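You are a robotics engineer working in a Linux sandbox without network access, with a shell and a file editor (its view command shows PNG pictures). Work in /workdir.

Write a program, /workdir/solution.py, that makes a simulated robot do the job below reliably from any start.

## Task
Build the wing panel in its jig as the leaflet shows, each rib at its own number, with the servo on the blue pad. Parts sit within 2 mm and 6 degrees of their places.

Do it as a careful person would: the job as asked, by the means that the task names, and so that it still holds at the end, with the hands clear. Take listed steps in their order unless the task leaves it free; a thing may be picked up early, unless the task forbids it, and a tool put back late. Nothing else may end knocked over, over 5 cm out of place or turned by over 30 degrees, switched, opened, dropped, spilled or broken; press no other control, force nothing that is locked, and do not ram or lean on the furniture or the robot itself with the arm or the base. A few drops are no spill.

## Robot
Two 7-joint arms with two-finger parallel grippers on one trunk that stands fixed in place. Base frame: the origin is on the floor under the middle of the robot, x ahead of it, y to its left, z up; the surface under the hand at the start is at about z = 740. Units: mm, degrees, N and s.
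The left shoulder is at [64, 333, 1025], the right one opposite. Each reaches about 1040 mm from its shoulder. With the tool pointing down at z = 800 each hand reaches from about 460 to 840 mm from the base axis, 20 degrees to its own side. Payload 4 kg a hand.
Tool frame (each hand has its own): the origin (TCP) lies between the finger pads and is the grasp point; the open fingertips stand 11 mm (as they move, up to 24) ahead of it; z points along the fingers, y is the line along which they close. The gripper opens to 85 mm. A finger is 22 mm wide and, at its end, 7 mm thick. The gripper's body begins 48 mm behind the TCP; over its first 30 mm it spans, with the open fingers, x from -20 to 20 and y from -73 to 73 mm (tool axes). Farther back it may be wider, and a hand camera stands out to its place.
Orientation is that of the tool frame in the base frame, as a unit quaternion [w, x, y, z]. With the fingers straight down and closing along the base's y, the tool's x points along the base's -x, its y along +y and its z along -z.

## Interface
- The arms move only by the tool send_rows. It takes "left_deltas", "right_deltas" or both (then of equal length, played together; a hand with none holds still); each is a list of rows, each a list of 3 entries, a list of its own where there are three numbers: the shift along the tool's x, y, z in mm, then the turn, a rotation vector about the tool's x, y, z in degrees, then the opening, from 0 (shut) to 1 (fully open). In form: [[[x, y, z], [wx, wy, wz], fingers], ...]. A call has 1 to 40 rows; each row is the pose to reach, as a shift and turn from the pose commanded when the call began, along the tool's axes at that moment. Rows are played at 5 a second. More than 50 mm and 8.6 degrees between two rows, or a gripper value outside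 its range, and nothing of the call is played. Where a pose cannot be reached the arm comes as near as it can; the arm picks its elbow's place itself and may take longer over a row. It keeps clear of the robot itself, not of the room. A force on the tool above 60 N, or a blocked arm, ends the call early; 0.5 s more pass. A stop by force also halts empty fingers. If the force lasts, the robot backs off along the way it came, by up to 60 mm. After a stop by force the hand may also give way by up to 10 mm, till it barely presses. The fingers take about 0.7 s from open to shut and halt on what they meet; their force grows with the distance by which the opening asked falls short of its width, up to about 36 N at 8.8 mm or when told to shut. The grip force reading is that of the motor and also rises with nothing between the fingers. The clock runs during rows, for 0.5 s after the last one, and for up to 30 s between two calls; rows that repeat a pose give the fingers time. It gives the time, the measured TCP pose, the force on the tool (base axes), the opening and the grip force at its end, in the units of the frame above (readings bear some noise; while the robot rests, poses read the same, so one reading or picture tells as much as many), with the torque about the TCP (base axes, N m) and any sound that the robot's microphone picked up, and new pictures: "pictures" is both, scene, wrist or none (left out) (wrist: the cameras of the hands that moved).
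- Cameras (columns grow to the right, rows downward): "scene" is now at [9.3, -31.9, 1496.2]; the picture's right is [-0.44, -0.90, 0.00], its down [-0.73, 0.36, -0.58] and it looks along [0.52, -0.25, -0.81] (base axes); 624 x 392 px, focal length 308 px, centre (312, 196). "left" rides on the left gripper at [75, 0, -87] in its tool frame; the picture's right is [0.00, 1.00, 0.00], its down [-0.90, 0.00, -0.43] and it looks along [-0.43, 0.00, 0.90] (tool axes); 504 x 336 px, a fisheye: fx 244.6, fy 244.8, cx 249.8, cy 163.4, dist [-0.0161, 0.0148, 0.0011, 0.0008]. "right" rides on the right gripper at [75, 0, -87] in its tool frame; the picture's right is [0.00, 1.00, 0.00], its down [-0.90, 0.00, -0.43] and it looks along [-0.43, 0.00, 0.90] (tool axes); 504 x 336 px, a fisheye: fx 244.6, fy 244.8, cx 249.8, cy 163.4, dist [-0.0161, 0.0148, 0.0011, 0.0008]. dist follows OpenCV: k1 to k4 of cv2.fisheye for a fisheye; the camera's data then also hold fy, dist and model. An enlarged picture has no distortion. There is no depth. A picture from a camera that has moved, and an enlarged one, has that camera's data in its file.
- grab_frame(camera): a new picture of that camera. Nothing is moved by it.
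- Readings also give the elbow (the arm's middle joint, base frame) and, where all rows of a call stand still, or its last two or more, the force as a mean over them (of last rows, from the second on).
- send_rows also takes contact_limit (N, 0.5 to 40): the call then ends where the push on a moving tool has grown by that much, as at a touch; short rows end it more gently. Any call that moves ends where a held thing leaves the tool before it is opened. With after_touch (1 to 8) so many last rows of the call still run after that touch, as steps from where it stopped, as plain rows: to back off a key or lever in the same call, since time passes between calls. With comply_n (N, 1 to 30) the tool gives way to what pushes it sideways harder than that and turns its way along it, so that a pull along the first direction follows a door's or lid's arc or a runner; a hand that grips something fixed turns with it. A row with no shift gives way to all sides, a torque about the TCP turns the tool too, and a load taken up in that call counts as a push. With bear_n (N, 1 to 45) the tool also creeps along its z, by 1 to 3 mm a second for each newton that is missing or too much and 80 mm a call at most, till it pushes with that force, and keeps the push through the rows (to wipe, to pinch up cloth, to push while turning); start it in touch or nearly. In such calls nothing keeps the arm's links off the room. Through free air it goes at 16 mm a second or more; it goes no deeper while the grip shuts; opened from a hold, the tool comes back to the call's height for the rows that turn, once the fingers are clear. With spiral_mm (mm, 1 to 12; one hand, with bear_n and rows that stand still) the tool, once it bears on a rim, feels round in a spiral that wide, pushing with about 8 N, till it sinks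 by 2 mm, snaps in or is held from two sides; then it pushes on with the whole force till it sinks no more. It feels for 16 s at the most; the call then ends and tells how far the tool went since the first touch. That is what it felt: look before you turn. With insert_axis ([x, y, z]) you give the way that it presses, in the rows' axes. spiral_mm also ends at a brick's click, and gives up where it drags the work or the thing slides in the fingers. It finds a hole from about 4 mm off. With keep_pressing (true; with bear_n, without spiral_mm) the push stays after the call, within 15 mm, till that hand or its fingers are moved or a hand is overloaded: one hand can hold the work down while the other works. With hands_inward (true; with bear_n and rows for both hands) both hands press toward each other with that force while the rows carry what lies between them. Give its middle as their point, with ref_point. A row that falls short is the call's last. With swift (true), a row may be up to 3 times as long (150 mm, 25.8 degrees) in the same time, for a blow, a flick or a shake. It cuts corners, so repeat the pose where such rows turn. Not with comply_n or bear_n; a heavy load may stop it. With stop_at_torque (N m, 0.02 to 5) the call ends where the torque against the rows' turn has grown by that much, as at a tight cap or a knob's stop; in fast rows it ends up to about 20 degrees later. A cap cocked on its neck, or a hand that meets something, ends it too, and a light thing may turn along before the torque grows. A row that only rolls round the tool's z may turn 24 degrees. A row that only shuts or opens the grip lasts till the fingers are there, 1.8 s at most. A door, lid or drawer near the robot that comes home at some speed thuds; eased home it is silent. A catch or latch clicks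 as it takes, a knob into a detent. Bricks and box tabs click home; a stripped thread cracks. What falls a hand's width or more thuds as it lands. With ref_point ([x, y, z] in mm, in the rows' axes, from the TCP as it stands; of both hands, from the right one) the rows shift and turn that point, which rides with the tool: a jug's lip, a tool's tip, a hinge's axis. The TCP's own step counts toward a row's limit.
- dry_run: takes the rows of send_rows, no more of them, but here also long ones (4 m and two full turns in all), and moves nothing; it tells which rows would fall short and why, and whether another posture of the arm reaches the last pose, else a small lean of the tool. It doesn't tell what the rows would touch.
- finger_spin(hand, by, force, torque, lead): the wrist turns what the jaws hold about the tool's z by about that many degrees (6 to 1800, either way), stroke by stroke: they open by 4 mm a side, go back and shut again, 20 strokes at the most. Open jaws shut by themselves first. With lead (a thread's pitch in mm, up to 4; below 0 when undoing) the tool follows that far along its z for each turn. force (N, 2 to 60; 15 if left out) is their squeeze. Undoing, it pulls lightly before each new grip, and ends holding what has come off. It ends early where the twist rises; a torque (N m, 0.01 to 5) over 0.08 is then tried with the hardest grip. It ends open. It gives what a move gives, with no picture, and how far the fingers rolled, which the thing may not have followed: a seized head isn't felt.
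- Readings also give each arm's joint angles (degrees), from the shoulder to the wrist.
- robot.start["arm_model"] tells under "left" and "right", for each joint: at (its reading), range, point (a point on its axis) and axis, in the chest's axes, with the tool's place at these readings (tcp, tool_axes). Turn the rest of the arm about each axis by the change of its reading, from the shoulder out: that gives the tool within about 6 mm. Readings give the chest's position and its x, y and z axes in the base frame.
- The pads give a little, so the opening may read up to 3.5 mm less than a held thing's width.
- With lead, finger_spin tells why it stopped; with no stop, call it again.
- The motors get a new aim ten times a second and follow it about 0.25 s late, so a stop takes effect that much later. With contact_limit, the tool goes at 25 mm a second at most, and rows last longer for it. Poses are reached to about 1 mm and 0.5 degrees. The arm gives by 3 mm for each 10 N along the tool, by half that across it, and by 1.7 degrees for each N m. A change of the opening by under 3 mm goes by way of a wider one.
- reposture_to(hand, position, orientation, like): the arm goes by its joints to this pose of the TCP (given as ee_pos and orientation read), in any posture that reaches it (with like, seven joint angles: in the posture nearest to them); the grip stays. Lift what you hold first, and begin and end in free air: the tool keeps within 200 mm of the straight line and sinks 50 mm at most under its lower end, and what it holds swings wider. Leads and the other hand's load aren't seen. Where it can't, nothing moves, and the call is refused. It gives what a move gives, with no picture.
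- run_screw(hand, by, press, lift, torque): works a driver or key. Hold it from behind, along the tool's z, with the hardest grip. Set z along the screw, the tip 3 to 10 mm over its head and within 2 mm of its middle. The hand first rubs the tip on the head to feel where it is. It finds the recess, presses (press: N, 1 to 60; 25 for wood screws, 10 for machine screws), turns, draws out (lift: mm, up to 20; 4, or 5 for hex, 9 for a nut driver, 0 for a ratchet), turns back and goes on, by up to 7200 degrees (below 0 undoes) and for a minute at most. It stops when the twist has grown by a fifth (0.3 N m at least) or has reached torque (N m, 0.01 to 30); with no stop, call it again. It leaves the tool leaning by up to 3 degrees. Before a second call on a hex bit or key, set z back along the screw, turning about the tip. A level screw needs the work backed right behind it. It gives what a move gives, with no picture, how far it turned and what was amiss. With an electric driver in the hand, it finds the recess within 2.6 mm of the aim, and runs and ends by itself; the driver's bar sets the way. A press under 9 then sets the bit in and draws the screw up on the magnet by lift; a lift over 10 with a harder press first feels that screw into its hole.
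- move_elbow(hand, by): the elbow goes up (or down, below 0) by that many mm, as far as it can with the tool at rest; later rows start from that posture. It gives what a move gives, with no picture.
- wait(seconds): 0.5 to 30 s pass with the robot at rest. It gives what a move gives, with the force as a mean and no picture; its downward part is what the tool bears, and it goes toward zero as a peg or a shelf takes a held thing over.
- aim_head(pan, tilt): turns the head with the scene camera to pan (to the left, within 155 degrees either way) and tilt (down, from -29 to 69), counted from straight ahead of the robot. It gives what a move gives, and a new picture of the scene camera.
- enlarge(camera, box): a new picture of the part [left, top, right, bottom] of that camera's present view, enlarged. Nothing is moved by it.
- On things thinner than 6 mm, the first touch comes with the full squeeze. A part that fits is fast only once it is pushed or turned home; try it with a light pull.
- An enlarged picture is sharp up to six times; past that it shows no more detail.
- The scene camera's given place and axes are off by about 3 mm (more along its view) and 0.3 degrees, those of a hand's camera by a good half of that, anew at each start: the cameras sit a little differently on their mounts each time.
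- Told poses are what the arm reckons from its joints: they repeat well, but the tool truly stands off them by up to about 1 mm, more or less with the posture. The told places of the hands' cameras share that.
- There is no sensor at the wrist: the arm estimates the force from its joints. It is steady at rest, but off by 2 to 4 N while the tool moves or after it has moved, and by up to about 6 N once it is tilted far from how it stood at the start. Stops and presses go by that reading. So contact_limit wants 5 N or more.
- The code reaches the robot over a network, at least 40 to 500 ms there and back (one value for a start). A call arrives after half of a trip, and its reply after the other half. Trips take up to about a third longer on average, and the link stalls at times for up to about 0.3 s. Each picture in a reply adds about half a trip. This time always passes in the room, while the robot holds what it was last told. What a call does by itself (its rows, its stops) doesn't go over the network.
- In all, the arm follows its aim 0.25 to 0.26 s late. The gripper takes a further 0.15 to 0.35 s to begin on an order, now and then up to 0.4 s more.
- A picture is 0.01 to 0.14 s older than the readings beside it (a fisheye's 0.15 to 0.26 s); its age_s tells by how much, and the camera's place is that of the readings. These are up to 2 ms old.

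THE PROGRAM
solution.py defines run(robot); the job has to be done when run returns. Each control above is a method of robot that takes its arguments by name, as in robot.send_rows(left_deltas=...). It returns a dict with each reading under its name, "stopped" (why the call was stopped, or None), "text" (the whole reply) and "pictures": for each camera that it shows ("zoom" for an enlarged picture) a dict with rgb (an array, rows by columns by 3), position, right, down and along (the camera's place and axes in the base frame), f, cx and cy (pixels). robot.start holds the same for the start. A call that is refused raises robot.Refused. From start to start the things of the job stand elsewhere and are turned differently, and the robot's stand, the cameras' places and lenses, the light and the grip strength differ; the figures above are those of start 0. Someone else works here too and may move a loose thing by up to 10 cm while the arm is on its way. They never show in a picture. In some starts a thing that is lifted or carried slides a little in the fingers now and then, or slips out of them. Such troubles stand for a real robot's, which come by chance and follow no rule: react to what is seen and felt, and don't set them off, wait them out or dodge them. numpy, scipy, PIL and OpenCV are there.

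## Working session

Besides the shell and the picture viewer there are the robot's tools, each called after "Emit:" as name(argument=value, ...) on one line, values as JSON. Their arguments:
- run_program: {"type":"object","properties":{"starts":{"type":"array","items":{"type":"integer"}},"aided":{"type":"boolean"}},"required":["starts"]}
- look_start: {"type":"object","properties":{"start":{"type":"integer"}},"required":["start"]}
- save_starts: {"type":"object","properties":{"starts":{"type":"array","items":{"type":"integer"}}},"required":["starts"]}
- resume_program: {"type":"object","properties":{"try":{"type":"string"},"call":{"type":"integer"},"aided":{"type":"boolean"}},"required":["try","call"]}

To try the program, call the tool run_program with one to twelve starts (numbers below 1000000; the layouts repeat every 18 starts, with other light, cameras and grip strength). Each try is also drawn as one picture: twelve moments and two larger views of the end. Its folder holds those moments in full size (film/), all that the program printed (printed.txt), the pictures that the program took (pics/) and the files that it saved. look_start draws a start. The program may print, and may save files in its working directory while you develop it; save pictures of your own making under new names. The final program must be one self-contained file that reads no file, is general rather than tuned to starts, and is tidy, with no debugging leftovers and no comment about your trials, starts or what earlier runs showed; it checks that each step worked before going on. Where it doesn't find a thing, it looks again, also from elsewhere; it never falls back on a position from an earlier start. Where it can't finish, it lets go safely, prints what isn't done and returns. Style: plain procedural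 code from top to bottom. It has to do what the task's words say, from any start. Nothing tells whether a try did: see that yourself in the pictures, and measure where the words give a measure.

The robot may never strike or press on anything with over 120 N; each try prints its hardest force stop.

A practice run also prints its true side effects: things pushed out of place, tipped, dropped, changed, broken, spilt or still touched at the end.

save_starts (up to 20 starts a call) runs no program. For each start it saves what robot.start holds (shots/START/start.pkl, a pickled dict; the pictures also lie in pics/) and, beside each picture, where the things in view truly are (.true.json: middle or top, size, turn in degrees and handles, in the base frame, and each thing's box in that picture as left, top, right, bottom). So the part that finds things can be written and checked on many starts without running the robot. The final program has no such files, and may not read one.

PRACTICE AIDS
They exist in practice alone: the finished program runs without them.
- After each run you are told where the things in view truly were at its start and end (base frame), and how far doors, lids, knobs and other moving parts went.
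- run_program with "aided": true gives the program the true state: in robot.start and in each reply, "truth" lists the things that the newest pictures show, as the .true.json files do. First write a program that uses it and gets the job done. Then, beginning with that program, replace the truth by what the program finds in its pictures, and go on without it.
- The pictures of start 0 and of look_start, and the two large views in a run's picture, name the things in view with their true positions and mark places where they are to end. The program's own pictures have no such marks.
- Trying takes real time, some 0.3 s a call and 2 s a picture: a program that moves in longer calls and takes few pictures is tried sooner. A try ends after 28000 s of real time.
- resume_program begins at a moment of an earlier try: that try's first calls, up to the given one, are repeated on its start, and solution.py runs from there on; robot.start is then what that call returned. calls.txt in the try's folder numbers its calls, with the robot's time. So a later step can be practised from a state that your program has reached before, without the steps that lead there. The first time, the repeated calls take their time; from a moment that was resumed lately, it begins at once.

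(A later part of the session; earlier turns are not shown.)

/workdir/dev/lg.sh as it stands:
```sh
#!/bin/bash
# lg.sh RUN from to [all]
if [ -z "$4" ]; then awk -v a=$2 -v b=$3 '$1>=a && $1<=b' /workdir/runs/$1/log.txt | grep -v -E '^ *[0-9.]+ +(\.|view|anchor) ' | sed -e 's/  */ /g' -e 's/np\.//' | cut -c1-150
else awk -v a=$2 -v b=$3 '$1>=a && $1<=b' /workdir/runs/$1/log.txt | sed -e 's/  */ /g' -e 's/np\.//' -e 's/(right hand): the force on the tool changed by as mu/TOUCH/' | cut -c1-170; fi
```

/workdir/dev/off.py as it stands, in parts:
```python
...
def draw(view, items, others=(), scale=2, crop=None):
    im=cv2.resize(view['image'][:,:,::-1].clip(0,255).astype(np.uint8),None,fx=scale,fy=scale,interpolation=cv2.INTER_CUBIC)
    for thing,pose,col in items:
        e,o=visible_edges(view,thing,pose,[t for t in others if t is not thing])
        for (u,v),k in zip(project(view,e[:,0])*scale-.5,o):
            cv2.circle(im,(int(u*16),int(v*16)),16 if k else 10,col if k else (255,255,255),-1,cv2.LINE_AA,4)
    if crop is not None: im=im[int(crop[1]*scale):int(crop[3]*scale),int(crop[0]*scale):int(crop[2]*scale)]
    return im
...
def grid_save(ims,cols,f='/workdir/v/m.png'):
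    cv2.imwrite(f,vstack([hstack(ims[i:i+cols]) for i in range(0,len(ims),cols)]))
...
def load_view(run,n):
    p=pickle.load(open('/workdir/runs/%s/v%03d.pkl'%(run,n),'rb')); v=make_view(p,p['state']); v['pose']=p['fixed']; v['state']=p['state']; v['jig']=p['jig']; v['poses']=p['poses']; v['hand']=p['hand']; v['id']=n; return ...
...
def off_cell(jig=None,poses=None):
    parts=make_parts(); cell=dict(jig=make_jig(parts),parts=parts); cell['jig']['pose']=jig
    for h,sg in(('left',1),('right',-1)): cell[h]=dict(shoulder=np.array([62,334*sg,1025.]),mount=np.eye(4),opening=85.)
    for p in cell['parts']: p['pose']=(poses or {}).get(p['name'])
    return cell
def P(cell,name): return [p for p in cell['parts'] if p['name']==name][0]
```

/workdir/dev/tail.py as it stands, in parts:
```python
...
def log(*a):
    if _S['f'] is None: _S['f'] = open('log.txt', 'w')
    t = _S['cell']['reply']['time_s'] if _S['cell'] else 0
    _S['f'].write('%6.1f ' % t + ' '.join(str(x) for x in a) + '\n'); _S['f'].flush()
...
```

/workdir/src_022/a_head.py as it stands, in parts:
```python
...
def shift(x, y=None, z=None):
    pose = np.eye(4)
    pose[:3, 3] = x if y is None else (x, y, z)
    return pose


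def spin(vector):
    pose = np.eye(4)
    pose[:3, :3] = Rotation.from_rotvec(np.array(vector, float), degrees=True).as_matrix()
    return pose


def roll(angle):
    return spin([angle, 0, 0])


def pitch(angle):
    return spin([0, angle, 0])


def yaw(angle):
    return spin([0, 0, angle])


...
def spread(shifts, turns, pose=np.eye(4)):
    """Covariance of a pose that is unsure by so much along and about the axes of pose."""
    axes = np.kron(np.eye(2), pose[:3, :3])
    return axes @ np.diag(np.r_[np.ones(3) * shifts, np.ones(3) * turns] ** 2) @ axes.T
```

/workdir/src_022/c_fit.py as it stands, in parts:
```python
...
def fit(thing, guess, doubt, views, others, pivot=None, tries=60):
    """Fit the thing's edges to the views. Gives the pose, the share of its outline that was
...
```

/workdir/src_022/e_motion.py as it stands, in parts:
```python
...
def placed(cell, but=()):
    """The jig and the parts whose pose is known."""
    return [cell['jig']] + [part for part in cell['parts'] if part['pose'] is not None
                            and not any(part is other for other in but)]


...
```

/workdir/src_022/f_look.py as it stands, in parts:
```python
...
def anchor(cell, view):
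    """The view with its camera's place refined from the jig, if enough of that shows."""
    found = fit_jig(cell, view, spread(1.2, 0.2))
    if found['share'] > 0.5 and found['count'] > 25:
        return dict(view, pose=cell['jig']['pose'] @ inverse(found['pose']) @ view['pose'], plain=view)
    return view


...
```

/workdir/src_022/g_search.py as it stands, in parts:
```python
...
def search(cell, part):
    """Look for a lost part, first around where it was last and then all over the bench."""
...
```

View /workdir/v/m.png

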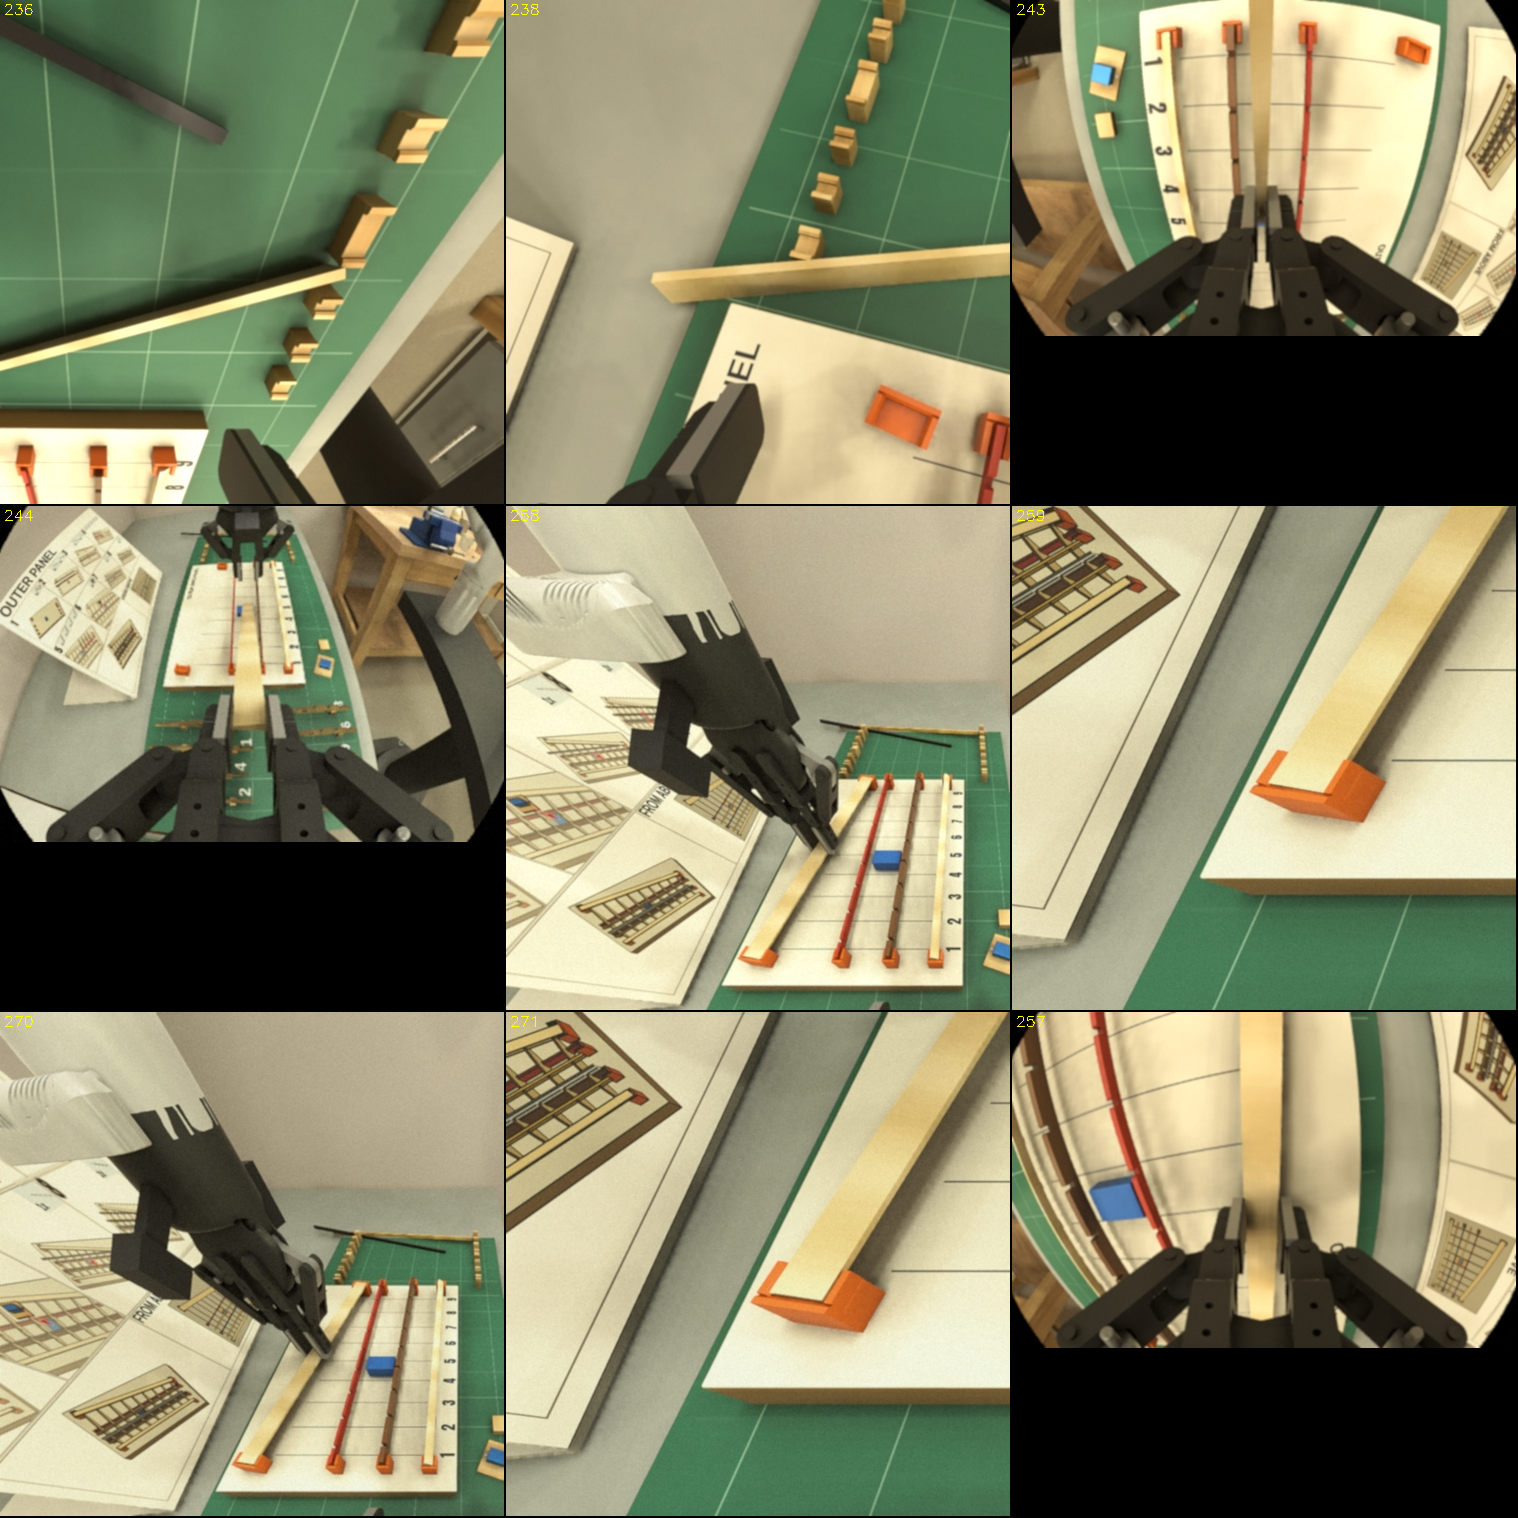

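```bash
cd /workdir; dev/lg.sh 019_start0 238 260 all; dev/lg.sh 019_start0 330 480 | grep -v confirm | head; cat > dev/t_att.py <<'EOF'
exec(open('/workdir/dev/off.py').read())
import re
def trial(run, name, occ=0):
    L=open('/workdir/runs/%s/log.txt'%run).read().split('\n')
    res=[]; cur=None; views=[]; seen=False
    for i,l in enumerate(L):
        if '=====' in l: cur=l.split('===== ')[1].strip(); seen=False
        m=re.search(r'view (\d+)',l)
        if m: views.append(int(m.group(1)))
        if ' held ' in l and cur==name and not seen and 'zoom' in ''.join(L[i-3:i]):
            seen=True
            err=np.array([float(x) for x in l.split('err [')[1].split(']')[0].split()])
            vs=[load_view(run,n) for n in views[-3:]]
            cell=off_cell(vs[0]['jig'],vs[0]['poses']); part=P(cell,name); part['pose']=None
            vs=[anchor(cell,v) for v in vs]
            goal=cell['jig']['pose']@part['place']
            pose=shift(goal[:3,3]+err[:3])@spin(err[3:])@shift(-goal[:3,3])@goal
            out=[]
            for alt in (np.eye(4),yaw(180),roll(180),pitch(180)):
                f=fit(part,pose@alt,spread((1,1,1.5),(2,0.4,0.2),pose),vs,placed(cell,[part]),tries=150)
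                out.append('%.2f/%d'%(f['share'],f['count']))
                f=fit(part,f['pose'],spread((.3,.3,.3),(.5,0.1,0.1),pose),vs[-1:],placed(cell,[part]),tries=10)
                out[-1]+=' z%.2f'%f['share']
            print(run,name,l[:7],out)
for run in sys.argv[1:]:
    for name in ('leading edge','trailing edge'): trial(run,name)
EOF
python3 dev/t_att.py 023_start98 023_start86 023_start87 023_start88 023_start89 023_start90 023_start91 023_start92 023_start93
```

```text
 238.2 . r 3 [ 18.7 189.1 77.7] h90 s0 res [ 0.2 -0.3 0.1 0.2 -0.1 -0.1] F [-0.3, -0.3, 0.8] gap 85.2 
 238.2 view 29 right 
 238.2 confirm rib 1 True 0.82/1.00 209 [ 18.6 207.1 -16.5] y1.0 p-0.0 r90 
 238.2 grasp rib 1 ('cost 20.7 open 12.0 w 7.5', True, array([83. , -1.6, -6.8]), 'h1 s0')
 238.2 would be True
 241.1 . r 3 [ 18.7 189. 95.1] h90 s0 res [ 0.2 -0. -0.1 0.2 -0.1 -0.1] F [0.2, -1.1, 0.2] gap 85.2 
 243.1 . r 3 [ 7. 209. 95.1] h91 s0 res [-0.1 -0.4 -0.1 -0.3 -0.2 0. ] F [-2.2, 0.2, 2.0] gap 0.0 
 244.8 . r 4 [ 7. 209. 33.] h91 s0 res [-0.6 -0.2 -0.2 -0. 0.2 0. ] F [-0.8, 0.1, 2.5] gap 0.0 
 248.5 . r 15 [ 7. 209. 3.] h91 s0 res [-0.4 0.4 6.2 -0. 0.2 0. ] F [-2.3, 0.3, 2.0] gap 0.0 row 14 TOUCH
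 251.4 . r 10 [ 34.9 226.4 9.3] h91 s0 res [ 0.2 -0.8 -0.1 -0.1 0.1 -0.1] F [-2.7, -2.6, 6.3] gap 0.0 
 253.3 . r 5 [ 34.9 226.2 49.3] h91 s0 res [ 0. -0.5 -2.4 0. -0. 0. ] F [-0.7, 1.9, 3.2] gap 0.0 
 253.3 DRAG rib 1 True [ 46.9 224.1 -16.5] y1.0 p-0.0 r90
 253.3 ===== rib 1
 255.1 . r 4 [ 35. 225.6 95.2] h91 s0 res [ 0.3 0.7 -0.1 -0. 0. -0. ] F [-0.6, 0.6, 1.9] gap 0.0 
 340.0 identify [ 19.1 207.6 -16.5] y1.2 p-0.0 r90 -> rib 1 0.83 0.85/1.00 [ 19.1 207.3 -16.5] y1.2 p-0.0 r90
 340.0 SEARCHED rib 1 True [ 19.1 207.3 -16.5] y1.2 p-0.0 r90
 340.0 ===== rib 1
 361.5 grasp rib 1 ('cost 20.2 open 12.0 w 7.5', True, array([83. , -1.6, -6.8]), 'h1 s0')
 379.9 TURN rib 1
 390.2 held 0.64 106 err [-18.88 62.53 78.23 88.07 -53.57 -93.87] tip [83.5 -2.5 -7.3] chg 8.6
 411.0 held 0.82 171 err [-16.95 64.13 79.46 23.45 25.58 -90.25] tip [-64.3 -0.2 -2.3] chg 3.3
 411.0 grasp rib 1 ('cost 1.4 open 15.2 w 3.0', False, array([-17., 0., -1.]), 'h-93 s31')
 437.5 TURNED rib 1
 447.2 held 0.89 160 err [ 1.18 0.31 21.56 -0.25 -1.61 0.01] tip [-18. 0.1 -1. ] chg 2.7
023_start98 leading edge  814.2  ['0.54/154 z0.64', '0.52/160 z0.43', '0.53/161 z0.60', '0.49/154 z0.44']
023_start98 trailing edge 1379.0  ['0.67/259 z0.82', '0.69/257 z0.74', '0.71/263 z0.78', '0.69/256 z0.77']
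023_start98 trailing edge 1502.5  ['0.70/259 z0.71', '0.51/260 z0.47', '0.71/262 z0.72', '0.47/261 z0.46']
023_start98 trailing edge 1619.8  ['0.67/259 z0.70', '0.52/257 z0.46', '0.69/259 z0.71', '0.65/260 z0.70']
023_start98 trailing edge 1735.7  ['0.70/254 z0.78', '0.69/256 z0.74', '0.72/261 z0.78', '0.70/255 z0.78']
023_start98 trailing edge 1849.9  ['0.64/262 z0.78', '0.69/262 z0.72', '0.70/263 z0.77', '0.68/263 z0.76']
023_start86 leading edge  347.7  ['0.65/187 z0.73', '0.47/181 z0.50', '0.66/181 z0.83', '0.46/186 z0.52']
023_start86 leading edge 1846.3  ['0.84/224 z0.74', '0.57/220 z0.54', '0.85/221 z0.87', '0.56/225 z0.51']
023_start86 leading edge 2167.7  ['0.79/178 z0.67', '0.56/170 z0.51', '0.80/173 z0.85', '0.55/179 z0.52']
023_start86 trailing edge  392.0  ['0.79/253 z0.78', '0.55/254 z0.53', '0.77/256 z0.76', '0.73/254 z0.65']
023_start86 trailing edge 1897.9  ['0.79/270 z0.79', '0.55/271 z0.53', '0.78/273 z0.78', '0.74/271 z0.67']
023_start86 trailing edge 3208.1  ['0.78/270 z0.80', '0.55/254 z0.56', '0.76/263 z0.78', '0.73/271 z0.67']
023_start87 leading edge  410.6  ['0.60/171 z0.65', '0.44/174 z0.46', '0.58/174 z0.48', '0.45/174 z0.29']
023_start87 leading edge  599.8  ['0.63/174 z0.65', '0.45/182 z0.47', '0.66/177 z0.67', '0.41/173 z0.33']
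023_start87 leading edge  643.4  ['0.56/167 z0.64', '0.41/170 z0.46', '0.57/169 z0.54', '0.45/164 z0.37']
023_start87 trailing edge  701.3  ['0.78/270 z0.77', '0.54/260 z0.50', '0.76/279 z0.75', '0.73/272 z0.65']
023_start88 leading edge  329.1  ['0.64/169 z0.73', '0.60/172 z0.32', '0.62/176 z0.69', '0.59/167 z0.50']
023_start88 trailing edge  378.3  ['0.75/257 z0.71', '0.52/258 z0.48', '0.73/260 z0.69', '0.68/258 z0.54']
023_start89 leading edge  391.4  ['0.69/166 z0.76', '0.66/172 z0.43', '0.68/165 z0.71', '0.62/167 z0.53']
023_start89 trailing edge  559.3  ['0.79/248 z0.82', '0.55/250 z0.51', '0.77/252 z0.82', '0.71/250 z0.61']
023_start90 leading edge  253.9  ['0.67/168 z0.79', '0.62/169 z0.40', '0.66/170 z0.73', '0.58/167 z0.50']
023_start90 trailing edge  304.9  ['0.75/255 z0.70', '0.52/259 z0.49', '0.72/260 z0.69', '0.69/255 z0.59']
023_start91 leading edge  460.3  ['0.71/170 z0.80', '0.62/175 z0.38', '0.70/172 z0.73', '0.59/170 z0.52']
023_start91 trailing edge  522.2  ['0.81/260 z0.81', '0.79/263 z0.79', '0.78/264 z0.79', '0.74/261 z0.68']
023_start92 leading edge  457.1  ['0.64/168 z0.76', '0.60/169 z0.35', '0.63/170 z0.70', '0.58/167 z0.48']
023_start92 trailing edge  600.9  ['0.70/253 z0.64', '0.50/257 z0.44', '0.70/259 z0.64', '0.64/256 z0.51']
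023_start93 leading edge  310.4  ['0.66/168 z0.75', '0.62/173 z0.38', '0.63/173 z0.67', '0.60/168 z0.49']
023_start93 trailing edge  361.9  ['0.76/254 z0.76', '0.52/256 z0.47', '0.75/258 z0.74', '0.69/256 z0.58']
```

```bash
cd /workdir; grep -n -E 'INJECT|SETBACK|PUTASIDE|SEARCH|TURN|identify|LOWER|=====|confirm (lead|trail)' runs/023_start86/log.txt | sed -e 's/  */ /g' | cut -d: -f2- | cut -c1-170 | awk '$1>1150 && $1<2300' | head -90
```

```text
1157.0 identify [220.5 1.3 22.5] y102.7 p13.1 r104 -> rib 7 0.18 0.32/0.14 [249.7 -34.7 10.9] y-82.2 p-13.6 r38
1179.1 identify [116.2 3.1 1.5] y81.2 p-0.0 r-90 -> rib 7 0.64 0.74/0.90 [106. -30.2 6.3] y-97.8 p-3.0 r-154
1179.1 SEARCHED rib 7 True [106. -30.2 6.3] y-97.8 p-3.0 r-154
1179.1 ===== rib 7
1199.0 confirm trailing edge True 0.56/0.82 344 [114.1 0.1 12.3] y81.1 p0.1 r-1 S
1229.8 PUTASIDE trailing edge [ 20. -328. -3.5] y0.0 p0.0 r-0
1229.8 ===== trailing edge
1237.8 confirm trailing edge True 0.86/1.00 350 [ 21.2 -328.7 -3.5] y-0.1 p0.0 r-0 
1247.7 SETBACK in locate it has moved
1272.2 confirm leading edge True 0.49/0.94 581 [-46.4 0.2 14.3] y90.0 p0.1 r4 S
1272.2 SEARCH rib 7 [105.7 -31. 5.2] y-99.7 p-2.5 r-154
1291.9 confirm leading edge True 0.42/0.87 387 [-45.9 0.5 15.2] y89.9 p0.0 r5 S
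1316.0 identify [ 6.4 -76.5 23.7] y89.2 p1.4 r20 -> rib 7 0.40 0.48/0.50 [ 6.2 -67.2 23.8] y-89.9 p0.4 r-20
1336.2 identify [-38.5 17.6 19. ] y-91.8 p-2.3 r-36 -> rib 7 0.40 0.45/0.62 [-47.8 12.4 28. ] y-90.1 p0.0 r25
1364.8 identify [52. 7.5 10.5] y-90.5 p0.0 r-0 -> rib 7 0.24 0.36/0.29 [56.6 24.6 20.2] y90.0 p0.1 r25
1385.8 identify [-38.3 25.8 21.9] y88.4 p2.8 r26 -> rib 7 0.36 0.41/0.70 [-39.5 55.9 20.4] y-92.7 p-5.5 r-27
1409.3 confirm leading edge True 0.49/0.96 495 [-46.3 0.6 14.7] y89.9 p0.1 r5 S
1424.6 identify [-165.5 -251.1 13.5] y76.4 p21.9 r41 -> rib 7 0.09 0.19/0.13 [-171.5 -268.8 10.6] y76.5 p24.4 r31
1457.9 identify [52.5 28.6 10.5] y-89.1 p0.0 r-0 -> rib 7 0.36 0.42/0.57 [51.2 57.7 8.8] y-90.6 p-1.3 r-26
1481.0 identify [-3.7 74.5 9.9] y90.8 p5.2 r-7 -> rib 7 0.26 0.40/0.25 [ 4.7 104.3 15.4] y-90.0 p-0.2 r34
1504.8 identify [-33.5 32.8 22.9] y-90.8 p-0.3 r-54 -> rib 7 0.38 0.44/0.69 [-41.7 32.9 15.9] y-90.1 p-0.2 r-26
1534.4 confirm leading edge True 0.50/0.93 572 [-46.3 -0. 14.6] y90.0 p-0.0 r4 S
1552.5 identify [-44.1 -6.2 10.6] y-90.3 p-0.9 r-27 -> rib 7 0.45 0.50/0.76 [-41.7 14.8 16.1] y90.0 p-0.1 r25
1573.1 identify [52.8 36.9 10.5] y-89.8 p0.0 r0 -> rib 7 0.25 0.39/0.20 [56.4 67.4 19.8] y90.1 p-0.1 r25
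1597.2 identify [-0.9 14.8 10.5] y90.2 p-0.0 r0 -> rib 7 0.28 0.42/0.23 [ 5.4 48.8 22. ] y-91.1 p-1.9 r-20
1628.0 identify [-2.6 58.8 6.4] y89.7 p0.9 r37 -> rib 7 0.47 0.54/0.39 [ -2. 101.5 10.5] y89.1 p-0.0 r-0
1652.8 confirm leading edge True 0.70/1.00 532 [-46.6 1.2 16.1] y90.0 p-0.0 r6 
1675.1 confirm trailing edge True 0.80/1.00 659 [ 21.2 -326.9 -3.5] y-0.2 p0.0 r-0 
1700.0 confirm leading edge True 0.72/0.99 470 [-45.9 -0.3 16.3] y90.1 p-0.3 r1 
1720.9 identify [-43.1 -30.7 10.5] y-90.0 p0.0 r0 -> rib 7 0.27 0.39/0.82 [-46.5 5.3 5.9] y-89.6 p0.7 r-26
1752.8 identify [-43.2 -27.8 10.5] y-90.0 p0.0 r0 -> rib 7 0.48 0.53/0.85 [-41.7 16.7 15.9] y-90.0 p0.3 r-25
1780.6 identify [ 1.8 58.9 9.6] y88.4 p-0.4 r13 -> rib 7 0.31 0.44/0.32 [ 5.4 94.3 17.2] y-89.7 p-0.3 r42
1807.0 identify [52.3 32.2 10.5] y-90.3 p0.0 r0 -> rib 7 0.39 0.50/0.42 [50. 57.5 9.9] y-89.8 p1.8 r-14
1807.0 SEARCHED rib 7 True [-41.7 16.7 15.9] y-90.0 p0.3 r-25
1807.0 ===== leading edge
1826.1 confirm leading edge True 0.60/1.00 323 [-46.6 -1.8 15.4] y90.0 p-0.2 r9 
1853.4 LOWER leading edge False
1861.3 LOWER leading edge True
1865.2 confirm leading edge True 0.65/0.87 281 [-46.1 0.4 15.2] y90.0 p0.0 r1 S
1865.2 ===== trailing edge
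1877.8 confirm trailing edge True 0.86/1.00 353 [ 21.7 -328.2 -3.5] y-0.1 p0.0 r-0 
1903.3 LOWER trailing edge False
1909.6 LOWER trailing edge True
1913.9 confirm trailing edge True 0.72/0.59 326 [113.9 -0.1 12.8] y81.0 p0.0 r-0 S
1913.9 ===== rib 7
1936.3 confirm leading edge True 0.55/0.99 312 [-46. 1.5 14.6] y89.9 p-0.1 r2 
1969.4 PUTASIDE leading edge [ 20. -328. -1.5] y0.0 p0.0 r-0
1969.4 ===== leading edge
1977.5 confirm leading edge True 0.88/1.00 353 [ 18.6 -328.9 -1.5] y0.2 p0.0 r-0 
1994.4 SETBACK in locate it has moved
2019.0 confirm trailing edge True 0.45/0.99 580 [114. 0.1 12.6] y81.1 p0.1 r-3 S
2019.0 SEARCH rib 7 [-43.1 17.4 12.6] y-89.9 p-0.2 r-20
2039.5 confirm trailing edge True 0.37/0.99 370 [114.1 0. 12.5] y81.2 p0.2 r-3 S
2057.0 identify [-168.2 -179.9 39.8] y-96.3 p-21.4 r-8 -> rib 7 0.12 0.23/0.22 [-170.4 -180.2 52.7] y90.5 p15.6 r-86
2078.7 identify [211.6 -12.4 32.3] y91.0 p2.8 r48 -> rib 7 0.13 0.27/0.00 [224.8 17.6 39.5] y-89.6 p-4.5 r31
2099.4 identify [115.3 -17.6 9.2] y78.7 p-1.2 r107 -> rib 7 0.55 0.60/0.60 [104.1 -47.1 7. ] y-99.1 p-0.4 r48
2130.0 identify [124.5 86.7 12. ] y-100.6 p2.4 r90 -> rib 7 0.48 0.78/0.93 [126.2 106.2 8.8] y81.3 p-0.5 r155
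2130.0 SEARCHED rib 7 True [104.1 -47.1 7. ] y-99.1 p-0.4 r48
2130.0 ===== leading edge
2145.1 confirm leading edge True 0.88/1.00 353 [ 18.5 -329.1 -1.5] y0.3 p0.0 r-0 
2174.6 LOWER leading edge True
2178.5 confirm leading edge True 0.67/0.81 275 [-46.4 0.5 15.1] y90.0 p0.0 r1 S
2178.5 ===== rib 7
2197.6 confirm trailing edge True 0.54/0.89 341 [114.1 -0. 12.3] y81.1 p0.1 r-1 S
2229.3 PUTASIDE trailing edge [ 20. -328. -3.5] y0.0 p0.0 r-0
2229.3 ===== trailing edge
2237.2 confirm trailing edge True 0.85/1.00 353 [ 19.9 -328.7 -3.5] y-0.1 p0.0 r-0 
2247.2 SETBACK in locate it has moved
2271.6 confirm leading edge True 0.50/0.94 581 [-46.5 0.4 14.4] y90.0 p0.0 r4 S
2271.6 SEARCH rib 7 [104.9 -44.8 6.8] y-99.1 p-0.4 r49
2291.2 confirm leading edge True 0.43/0.88 378 [-46.2 0.7 14.9] y89.9 p0.1 r6 S
```

```bash
cd /workdir; grep -n -E 'INJECT|SETBACK|PUTASIDE|SEARCH|TURN|identify|LOWER|=====|confirm rib 7' runs/023_start86/log.txt | sed -e 's/  */ /g' | cut -d: -f2- | cut -c1-150 | awk '($1>1000 && $1<1200) || ($1>2290 && $1<3300)' | grep -v -E "rib 7 0.[0-3]" | head -60; dev/lg.sh 023_start86 1160 1250 all | grep -E 'view|confirm' | tr '\n' ' '
```

```text
1020.5 LOWER rib 5 True
1024.0 ===== rib 6
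1064.4 LOWER rib 6 True
1067.9 ===== rib 7
1081.6 confirm rib 7 True 0.65/1.00 188 [-83.6 405.5 0.5] y0.0 p0.0 r-0 
1097.4 SETBACK in check_hold it slipped out of the fingers
1122.9 SEARCH rib 7 [-14.9 104.1 53. ] y-0.2 p-0.3 r0
1179.1 identify [116.2 3.1 1.5] y81.2 p-0.0 r-90 -> rib 7 0.64 0.74/0.90 [106. -30.2 6.3] y-97.8 p-3.0 r-154
1179.1 SEARCHED rib 7 True [106. -30.2 6.3] y-97.8 p-3.0 r-154
1179.1 ===== rib 7
1193.3 confirm rib 7 True 0.47/1.00 71 [105.7 -31. 5.2] y-99.7 p-2.5 r-154 
2317.3 identify [ -41.6 -117.3 10.5] y-89.9 p0.0 r0 -> rib 7 0.44 0.63/0.52 [-47.2 -92.3 4.5] y90.3 p-0.7 r28
2518.9 identify [51.9 36.8 10.5] y-88.3 p0.0 r0 -> rib 7 0.41 0.61/0.49 [49.3 56.5 4.9] y90.0 p0.1 r-154
2748.8 identify [-42.8 -70. 8.3] y-91.3 p3.4 r-2 -> rib 7 0.40 0.45/0.92 [-44.2 -43. 11. ] y89.9 p0.2 r25
3171.2 identify [-47.1 246.6 7.3] y-6.6 p11.6 r14 -> rib 7 0.61 0.66/1.00 [-47.2 244.1 5.8] y-6.6 p11.4 r21
3171.2 SEARCHED rib 7 True [-47.2 244.1 5.8] y-6.6 p11.4 r21
3171.2 ===== trailing edge
3215.3 LOWER trailing edge True
3219.3 ===== rib 7
3232.0 confirm rib 7 True 0.67/0.99 157 [-47.3 244.3 5.8] y-6.6 p11.4 r22 
3259.3 LOWER rib 7 True
3262.8 confirm rib 7 True 0.80/0.66 170 [ 25. -76.1 20.1] y-0.3 p0.0 r-0 S
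3262.8 ===== rib 8
3292.1 INJECT rib 8 [-25. 49.2 53.4] y-0.0 p-0.1 r-0
3295.6 SETBACK in check_hold it slipped out of the fingers
1174.8 view 255 right  1174.8 view 256 right zoom 1179.1 view 257 right  1179.1 view 258 right zoom 1189.6 view 259 right  1193.3 view 260 right  1193.3 confirm rib 7 True 0.47/1.00 71 [105.7 -31. 5.2] y-99.7 p-2.5 r-154  1194.8 view 261 right  1199.0 view 262 right  1199.0 confirm trailing edge True 0.56/0.82 344 [114.1 0.1 12.3] y81.1 p0.1 r-1 S 1209.1 view 263 right  1234.3 view 264 right  1237.8 view 265 right  1237.8 confirm trailing edge True 0.86/1.00 350 [ 21.2 -328.7 -3.5] y-0.1 p0.0 r-0  1244.5 view 266 right  1247.7 view 267 right  1247.7 confirm rib 7 False 0.04/0.00 191 None  1249.8 view 268 right  
```

```bash
cd /workdir; cat > dev/t_gh.py <<'EOF'
exec(open('/workdir/dev/off.py').read())
run='023_start86'
vs=[load_view(run,n) for n in (255,256,257,258,259,260)]
cell=off_cell(vs[0]['jig'],vs[0]['poses']); part=P(cell,'rib 7')
pose=vs[-1]['poses']['rib 7']
vs=[anchor(cell,v) for v in vs]
grid_save([draw(v,[(part,pose,(0,0,255))],placed(cell),scale=1) for v in vs],3)
EOF
python3 dev/t_gh.py; for f in runs/01[5-9]_*/log.txt runs/02*/log.txt; do awk -v f=$f '/INJECT/{inj=$1} /slipped out/{ if ($1-inj>10) {real=1; t=$1} else real=0} /SEARCH /&&real==1{s=$0} /SEARCHED/&&real==1{print f, s, "->", $0; real=0}' $f; done | sed -e 's/  */ /g' -e 's/runs.//' -e 's/.log.txt//' | cut -c1-190
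```

```text
015_start14 813.5 SEARCH rib 8 [-81.7 244.4 54. ] y-0.1 p0.0 r0 -> 856.6 SEARCHED rib 8 True [-81.4 244.2 0.5] y-0.2 p-0.0 r-0
015_start25 992.0 SEARCH rib 8 [-82.3 245.1 53.6] y-0.4 p0.0 r-0 -> 1033.4 SEARCHED rib 8 True [-81.8 244.3 0.5] y-0.2 p0.0 r-0
015_start29 684.6 SEARCH rib 7 [ 80.9 224.4 37.4] y0.1 p0.2 r0 -> 728.3 SEARCHED rib 7 True [ 79.1 223.7 -7.5] y0.3 p-0.0 r-0
015_start29 923.4 SEARCH servo [25.8 18.7 49.2] y-90.1 p-0.1 r-0 -> 959.5 SEARCHED servo True [27.3 19.2 19.2] y90.2 p0.7 r0
015_start3 523.6 SEARCH trailing edge [ 32.3 -393.6 34.1] y162.8 p-0.3 r-0 -> 566.4 SEARCHED trailing edge True [ 24.2 -440. -4.6] y-13.0 p-5.3 r19
016_start43 792.6 SEARCH rib 6 [-82.5 285.3 53.9] y0.0 p0.2 r-0 -> 829.1 SEARCHED rib 6 True [-83.1 283.9 0.5] y0.1 p0.0 r0
016_start43 1131.6 SEARCH carbon spar [ 9.2 -140.4 44.8] y55.3 p0.0 r-0 -> 1167.4 SEARCHED carbon spar True [ 13.2 -275.2 -1.5] y21.8 p0.6 r1
016_start47 433.5 SEARCH rib 1 [101.6 305.3 46.1] y0.0 p-0.1 r0 -> 471.2 SEARCHED rib 1 True [101.6 304.4 0.5] y-0.1 p0.0 r0
016_start47 846.3 SEARCH rib 8 [-81.8 244.3 53.6] y-0.1 p0.1 r-0 -> 892.1 SEARCHED rib 8 True [-81.7 263.9 -16.5] y-1.5 p0.0 r90
016_start47 1107.5 SEARCH servo [ 2.7 31.3 48.5] y-104.3 p-0.2 r-0 -> 1206.5 SEARCHED servo True [28.8 19.8 19.6] y88.9 p4.4 r-3
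017_start54 1046.1 SEARCH rear stringer [ 21.9 -169.6 45.7] y53.7 p-0.1 r-0 -> 1084.5 SEARCHED rear stringer True [ 19.5 -303.2 0.5] y-154.8 p0.2 r-1
017_start55 451.6 SEARCH trailing edge [ 80.7 -114.2 37.6] y52.6 p0.1 r0 -> 482.5 SEARCHED trailing edge True [ 42.1 -251.1 -10. ] y-160.5 p-0.1 r122
017_start60 725.9 SEARCH rib 6 [-81.7 284.9 53.6] y0.2 p0.0 r0 -> 800.5 SEARCHED rib 6 True [-81.8 284.3 0.5] y0.2 p-0.0 r0
017_start65 243.8 SEARCH dark comb [ 20. -263.4 35.5] y0.1 p-0.2 r-0 -> 277.0 SEARCHED dark comb True [ 19.7 -262.2 0.5] y-179.9 p-0.0 r-0
018_start66 841.0 SEARCH rib 4 [41.7 69.5 53.6] y0.2 p-0.2 r0 -> 969.1 SEARCHED rib 4 True [ 71.7 216.8 -7.5] y0.5 p0.0 r-0
018_start68 641.1 SEARCH rib 3 [ 58.5 137. 58.7] y-0.3 p-4.0 r0 -> 677.1 SEARCHED rib 3 True [ 57.9 137.6 29.8] y-0.4 p-3.8 r-0
018_start68 779.1 SEARCH rib 4 [100.3 344.7 54.1] y0.1 p0.1 r0 -> 802.4 SEARCHED rib 4 True [332.1 443.3 -16.5] y-179.3 p0.0 r-0
018_start69 783.3 SEARCH rib 5 [-30.3 199.2 53.6] y-0.1 p0.0 r-0 -> 827.1 SEARCHED rib 5 True [-29.9 199.3 -7.5] y0.0 p-0.0 r-0
018_start69 888.2 SEARCH rib 5 [-30.4 198.1 12.2] y-0.1 p0.0 r0 -> 932.0 SEARCHED rib 5 True [-25.9 201.9 -7.6] y1.7 p0.1 r28
018_start74 628.8 SEARCH rib 3 [ 48.3 108.3 58.7] y0.0 p-3.7 r-0 -> 665.0 SEARCHED rib 3 True [ 47.2 107.9 30.2] y0.0 p-3.9 r-0
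018_start74 1502.0 SEARCH front stringer [ 30.5 -495.8 44.4] y-174.0 p-0.2 r-0 -> 1545.7 SEARCHED front stringer True [ 30.9 -495.6 -25. ] y6.1 p-0.0 r-0
018_start75 269.1 SEARCH red comb [ 21.8 -291.5 40.1] y-0.0 p0.1 r-0 -> 303.5 SEARCHED red comb True [ 19.1 -290.3 -1.5] y0.1 p0.0 r0
020_start76 933.6 SEARCH rib 7 [-61.1 310.1 0.9] y0.2 p0.1 r0 -> 972.1 SEARCHED rib 7 True [-60.5 313.6 -7. ] y1.1 p-0.3 r-33
023_start86 495.0 SEARCH rib 2 [101.3 385. 54.4] y-0.2 p0.4 r-0 -> 553.2 SEARCHED rib 2 True [100.8 385.3 0.5] y-0.3 p-0.0 r-0
023_start86 1122.9 SEARCH rib 7 [-14.9 104.1 53. ] y-0.2 p-0.3 r0 -> 1179.1 SEARCHED rib 7 True [106. -30.2 6.3] y-97.8 p-3.0 r-154
023_start86 3791.0 SEARCH rear stringer [ 21.2 -221.6 46.8] y42.8 p-0.2 r-0 -> 3824.3 SEARCHED rear stringer True [ 20.4 -354.9 0.4] y-165.7 p0.7 r-31
023_start89 970.3 SEARCH rib 7 [-21.8 142.3 53.5] y-0.5 p-0.1 r-0 -> 1017.4 SEARCHED rib 7 True [-54.5 283.5 0.5] y0.1 p0.0 r0
023_start89 1461.7 SEARCH carbon spar [ 112.3 -388.2 45.3] y9.5 p-0.1 r0 -> 1507.7 SEARCHED carbon spar True [ 110.4 -389.1 -15.5] y9.6 p-0.0 r90
023_start89 1635.6 SEARCH front stringer [ 22. -541. 44.4] y-21.6 p0.0 r0 -> 1680.6 SEARCHED front stringer True [ 21.4 -542.2 -25. ] y-21.4 p-0.0 r0
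023_start92 325.1 SEARCH red comb [ 20.7 -291.6 39.2] y-0.1 p0.1 r0 -> 364.1 SEARCHED red comb True [ 20.4 -291. -1.5] y0.2 p0.0 r-0
023_start92 656.5 SEARCH rib 1 [101.2 304.6 45.7] y0.3 p0.0 r0 -> 695.3 SEARCHED rib 1 True [101.3 305. 0.5] y0.2 p0.0 r-0
```

View /workdir/v/m.png

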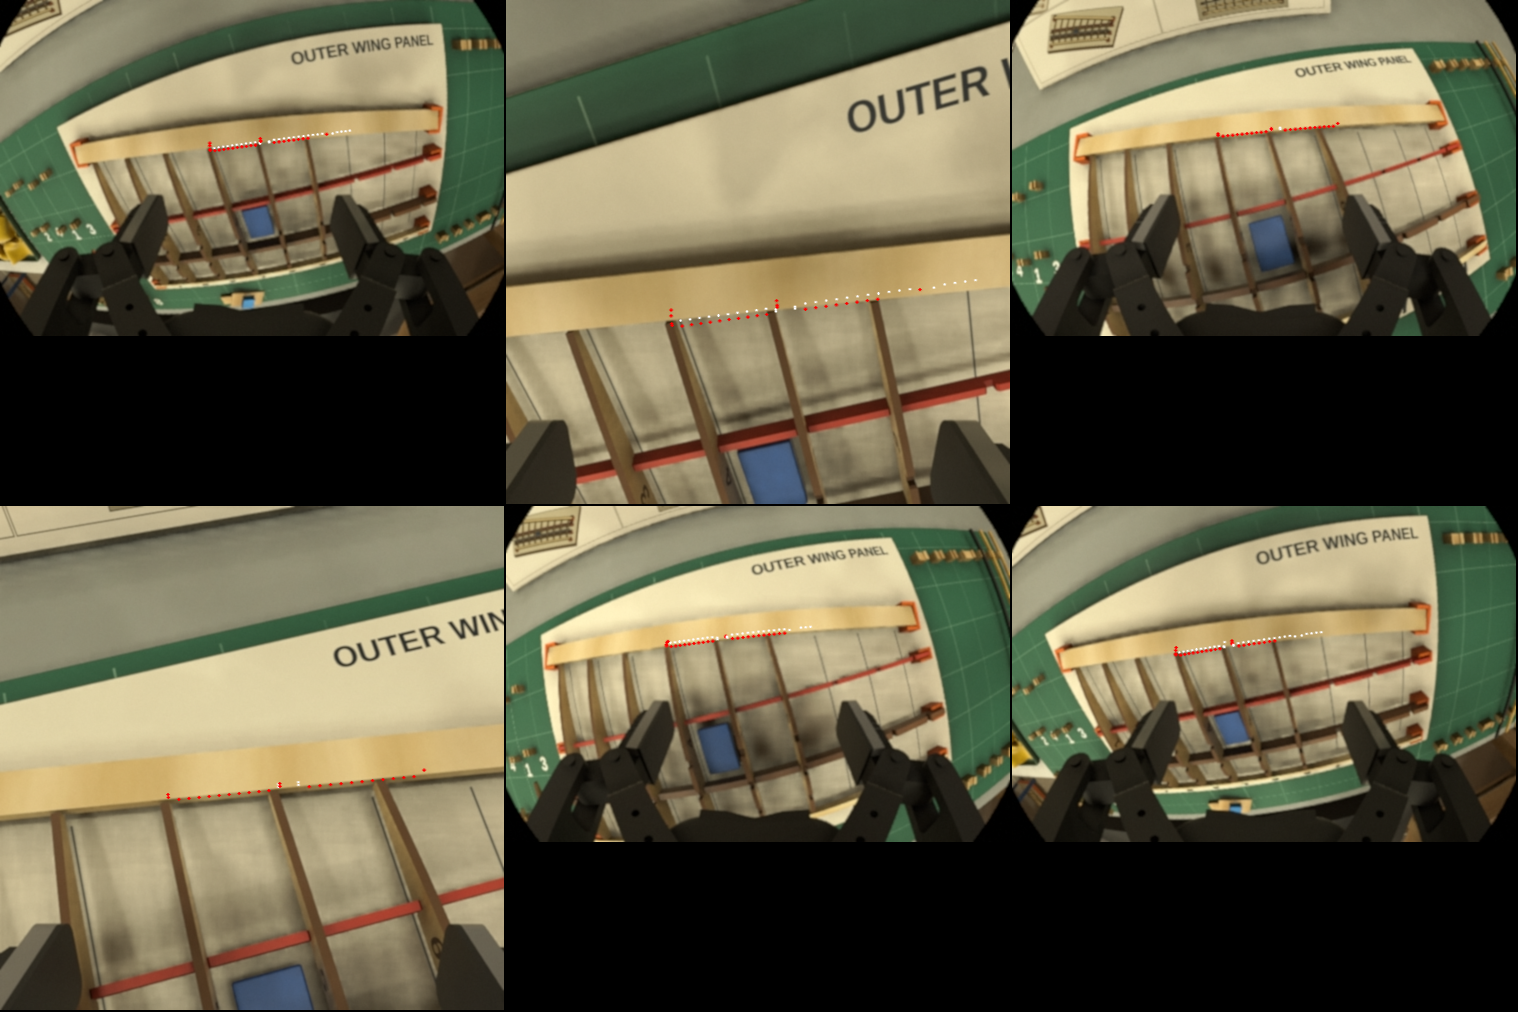

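```bash
cd /workdir; grep -B4 "LOWER trailing edge" runs/023_start88/log.txt | grep view; grep -B9 -m1 "held" <(sed -n '/===== trailing/,$p' runs/023_start88/log.txt) | grep view;  dev/lg.sh 023_start98 1469 1512 all | grep -E 'view|held|confirm|grasp'; cat dev/show2.py
```

```text
 385.9    view 98 right 
 385.9    view 99 left zoom
 385.9    view 100 left zoom
 378.3    view 88 left 
 378.3    view 89 right 
 378.3    view 90 left zoom
 378.3    view 91 left zoom
1469.1 view 318 right 
1469.1 confirm dark comb True 0.76/0.98 807 [ 0.3 0.4 16.6] y90.0 p0.0 r1 S
1469.1 confirm red comb True 0.80/0.99 816 [52.4 0.2 14.2] y90.0 p-0.0 r-2 S
1469.1 confirm leading edge True 0.46/0.34 604 [-46.7 -0.3 14.7] y90.0 p-0.1 r17 S
1476.5 view 319 right 
1480.0 view 320 right 
1480.0 confirm trailing edge True 0.79/0.63 354 [ 18.7 -328.4 -2.4] y-0.1 p-0.3 r-13 
1480.0 grasp trailing edge ('cost 1.9 open 30.0 w 18.0', False, array([ 9.5, 0. , -5.6]), 'h0 s13')
1486.7 view 321 right 
1502.5 view 322 left 
1502.5 view 323 right 
1502.5 view 324 left zoom
1502.5 view 325 left zoom
1502.5 held 0.68 257 err [-0.51 1.29 26.04 0.82 2.05 0.08] tip [ 8.5 -0.5 -5.9] chg 2.1
1504.7 view 326 right 
1504.7 view 327 left zoom
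1504.7 view 328 left zoom
1504.7 held 0.63 242 err [-0.01 0.6 10.06 0.01 0.62 0.17] tip [ 8.2 -0.5 -5.9] chg 0.8
1506.3 view 329 right 
1506.3 view 330 left zoom
1506.3 view 331 left zoom
1506.3 held 0.65 241 err [0.1 0.06 9.48 0.31 0.2 0.16] tip [ 8.2 -0.5 -5.8] chg 0.2
1509.4 view 332 right 
1509.4 view 333 left zoom
1509.4 view 334 left zoom
1509.4 held 0.72 233 err [ 0.58 -0.23 2.9 -0.08 -0.43 0.03] tip [ 8.5 -0.7 -6. ] chg 0.8
exec(open('/workdir/dev/off.py').read())
cols=int(sys.argv[1]); ims=[]
for a in sys.argv[2:]:
    run,ns=a.split(':')
    for n in ns.split(','): ims.append(bgr(load_view(run,int(n)),run[-2:]+':'+n))
grid_save(ims,cols)
```

```bash
cd /workdir; python3 dev/show2.py 3 023_start88:91,100,89 023_start98:325,334,323
```

```text
(no output)
```

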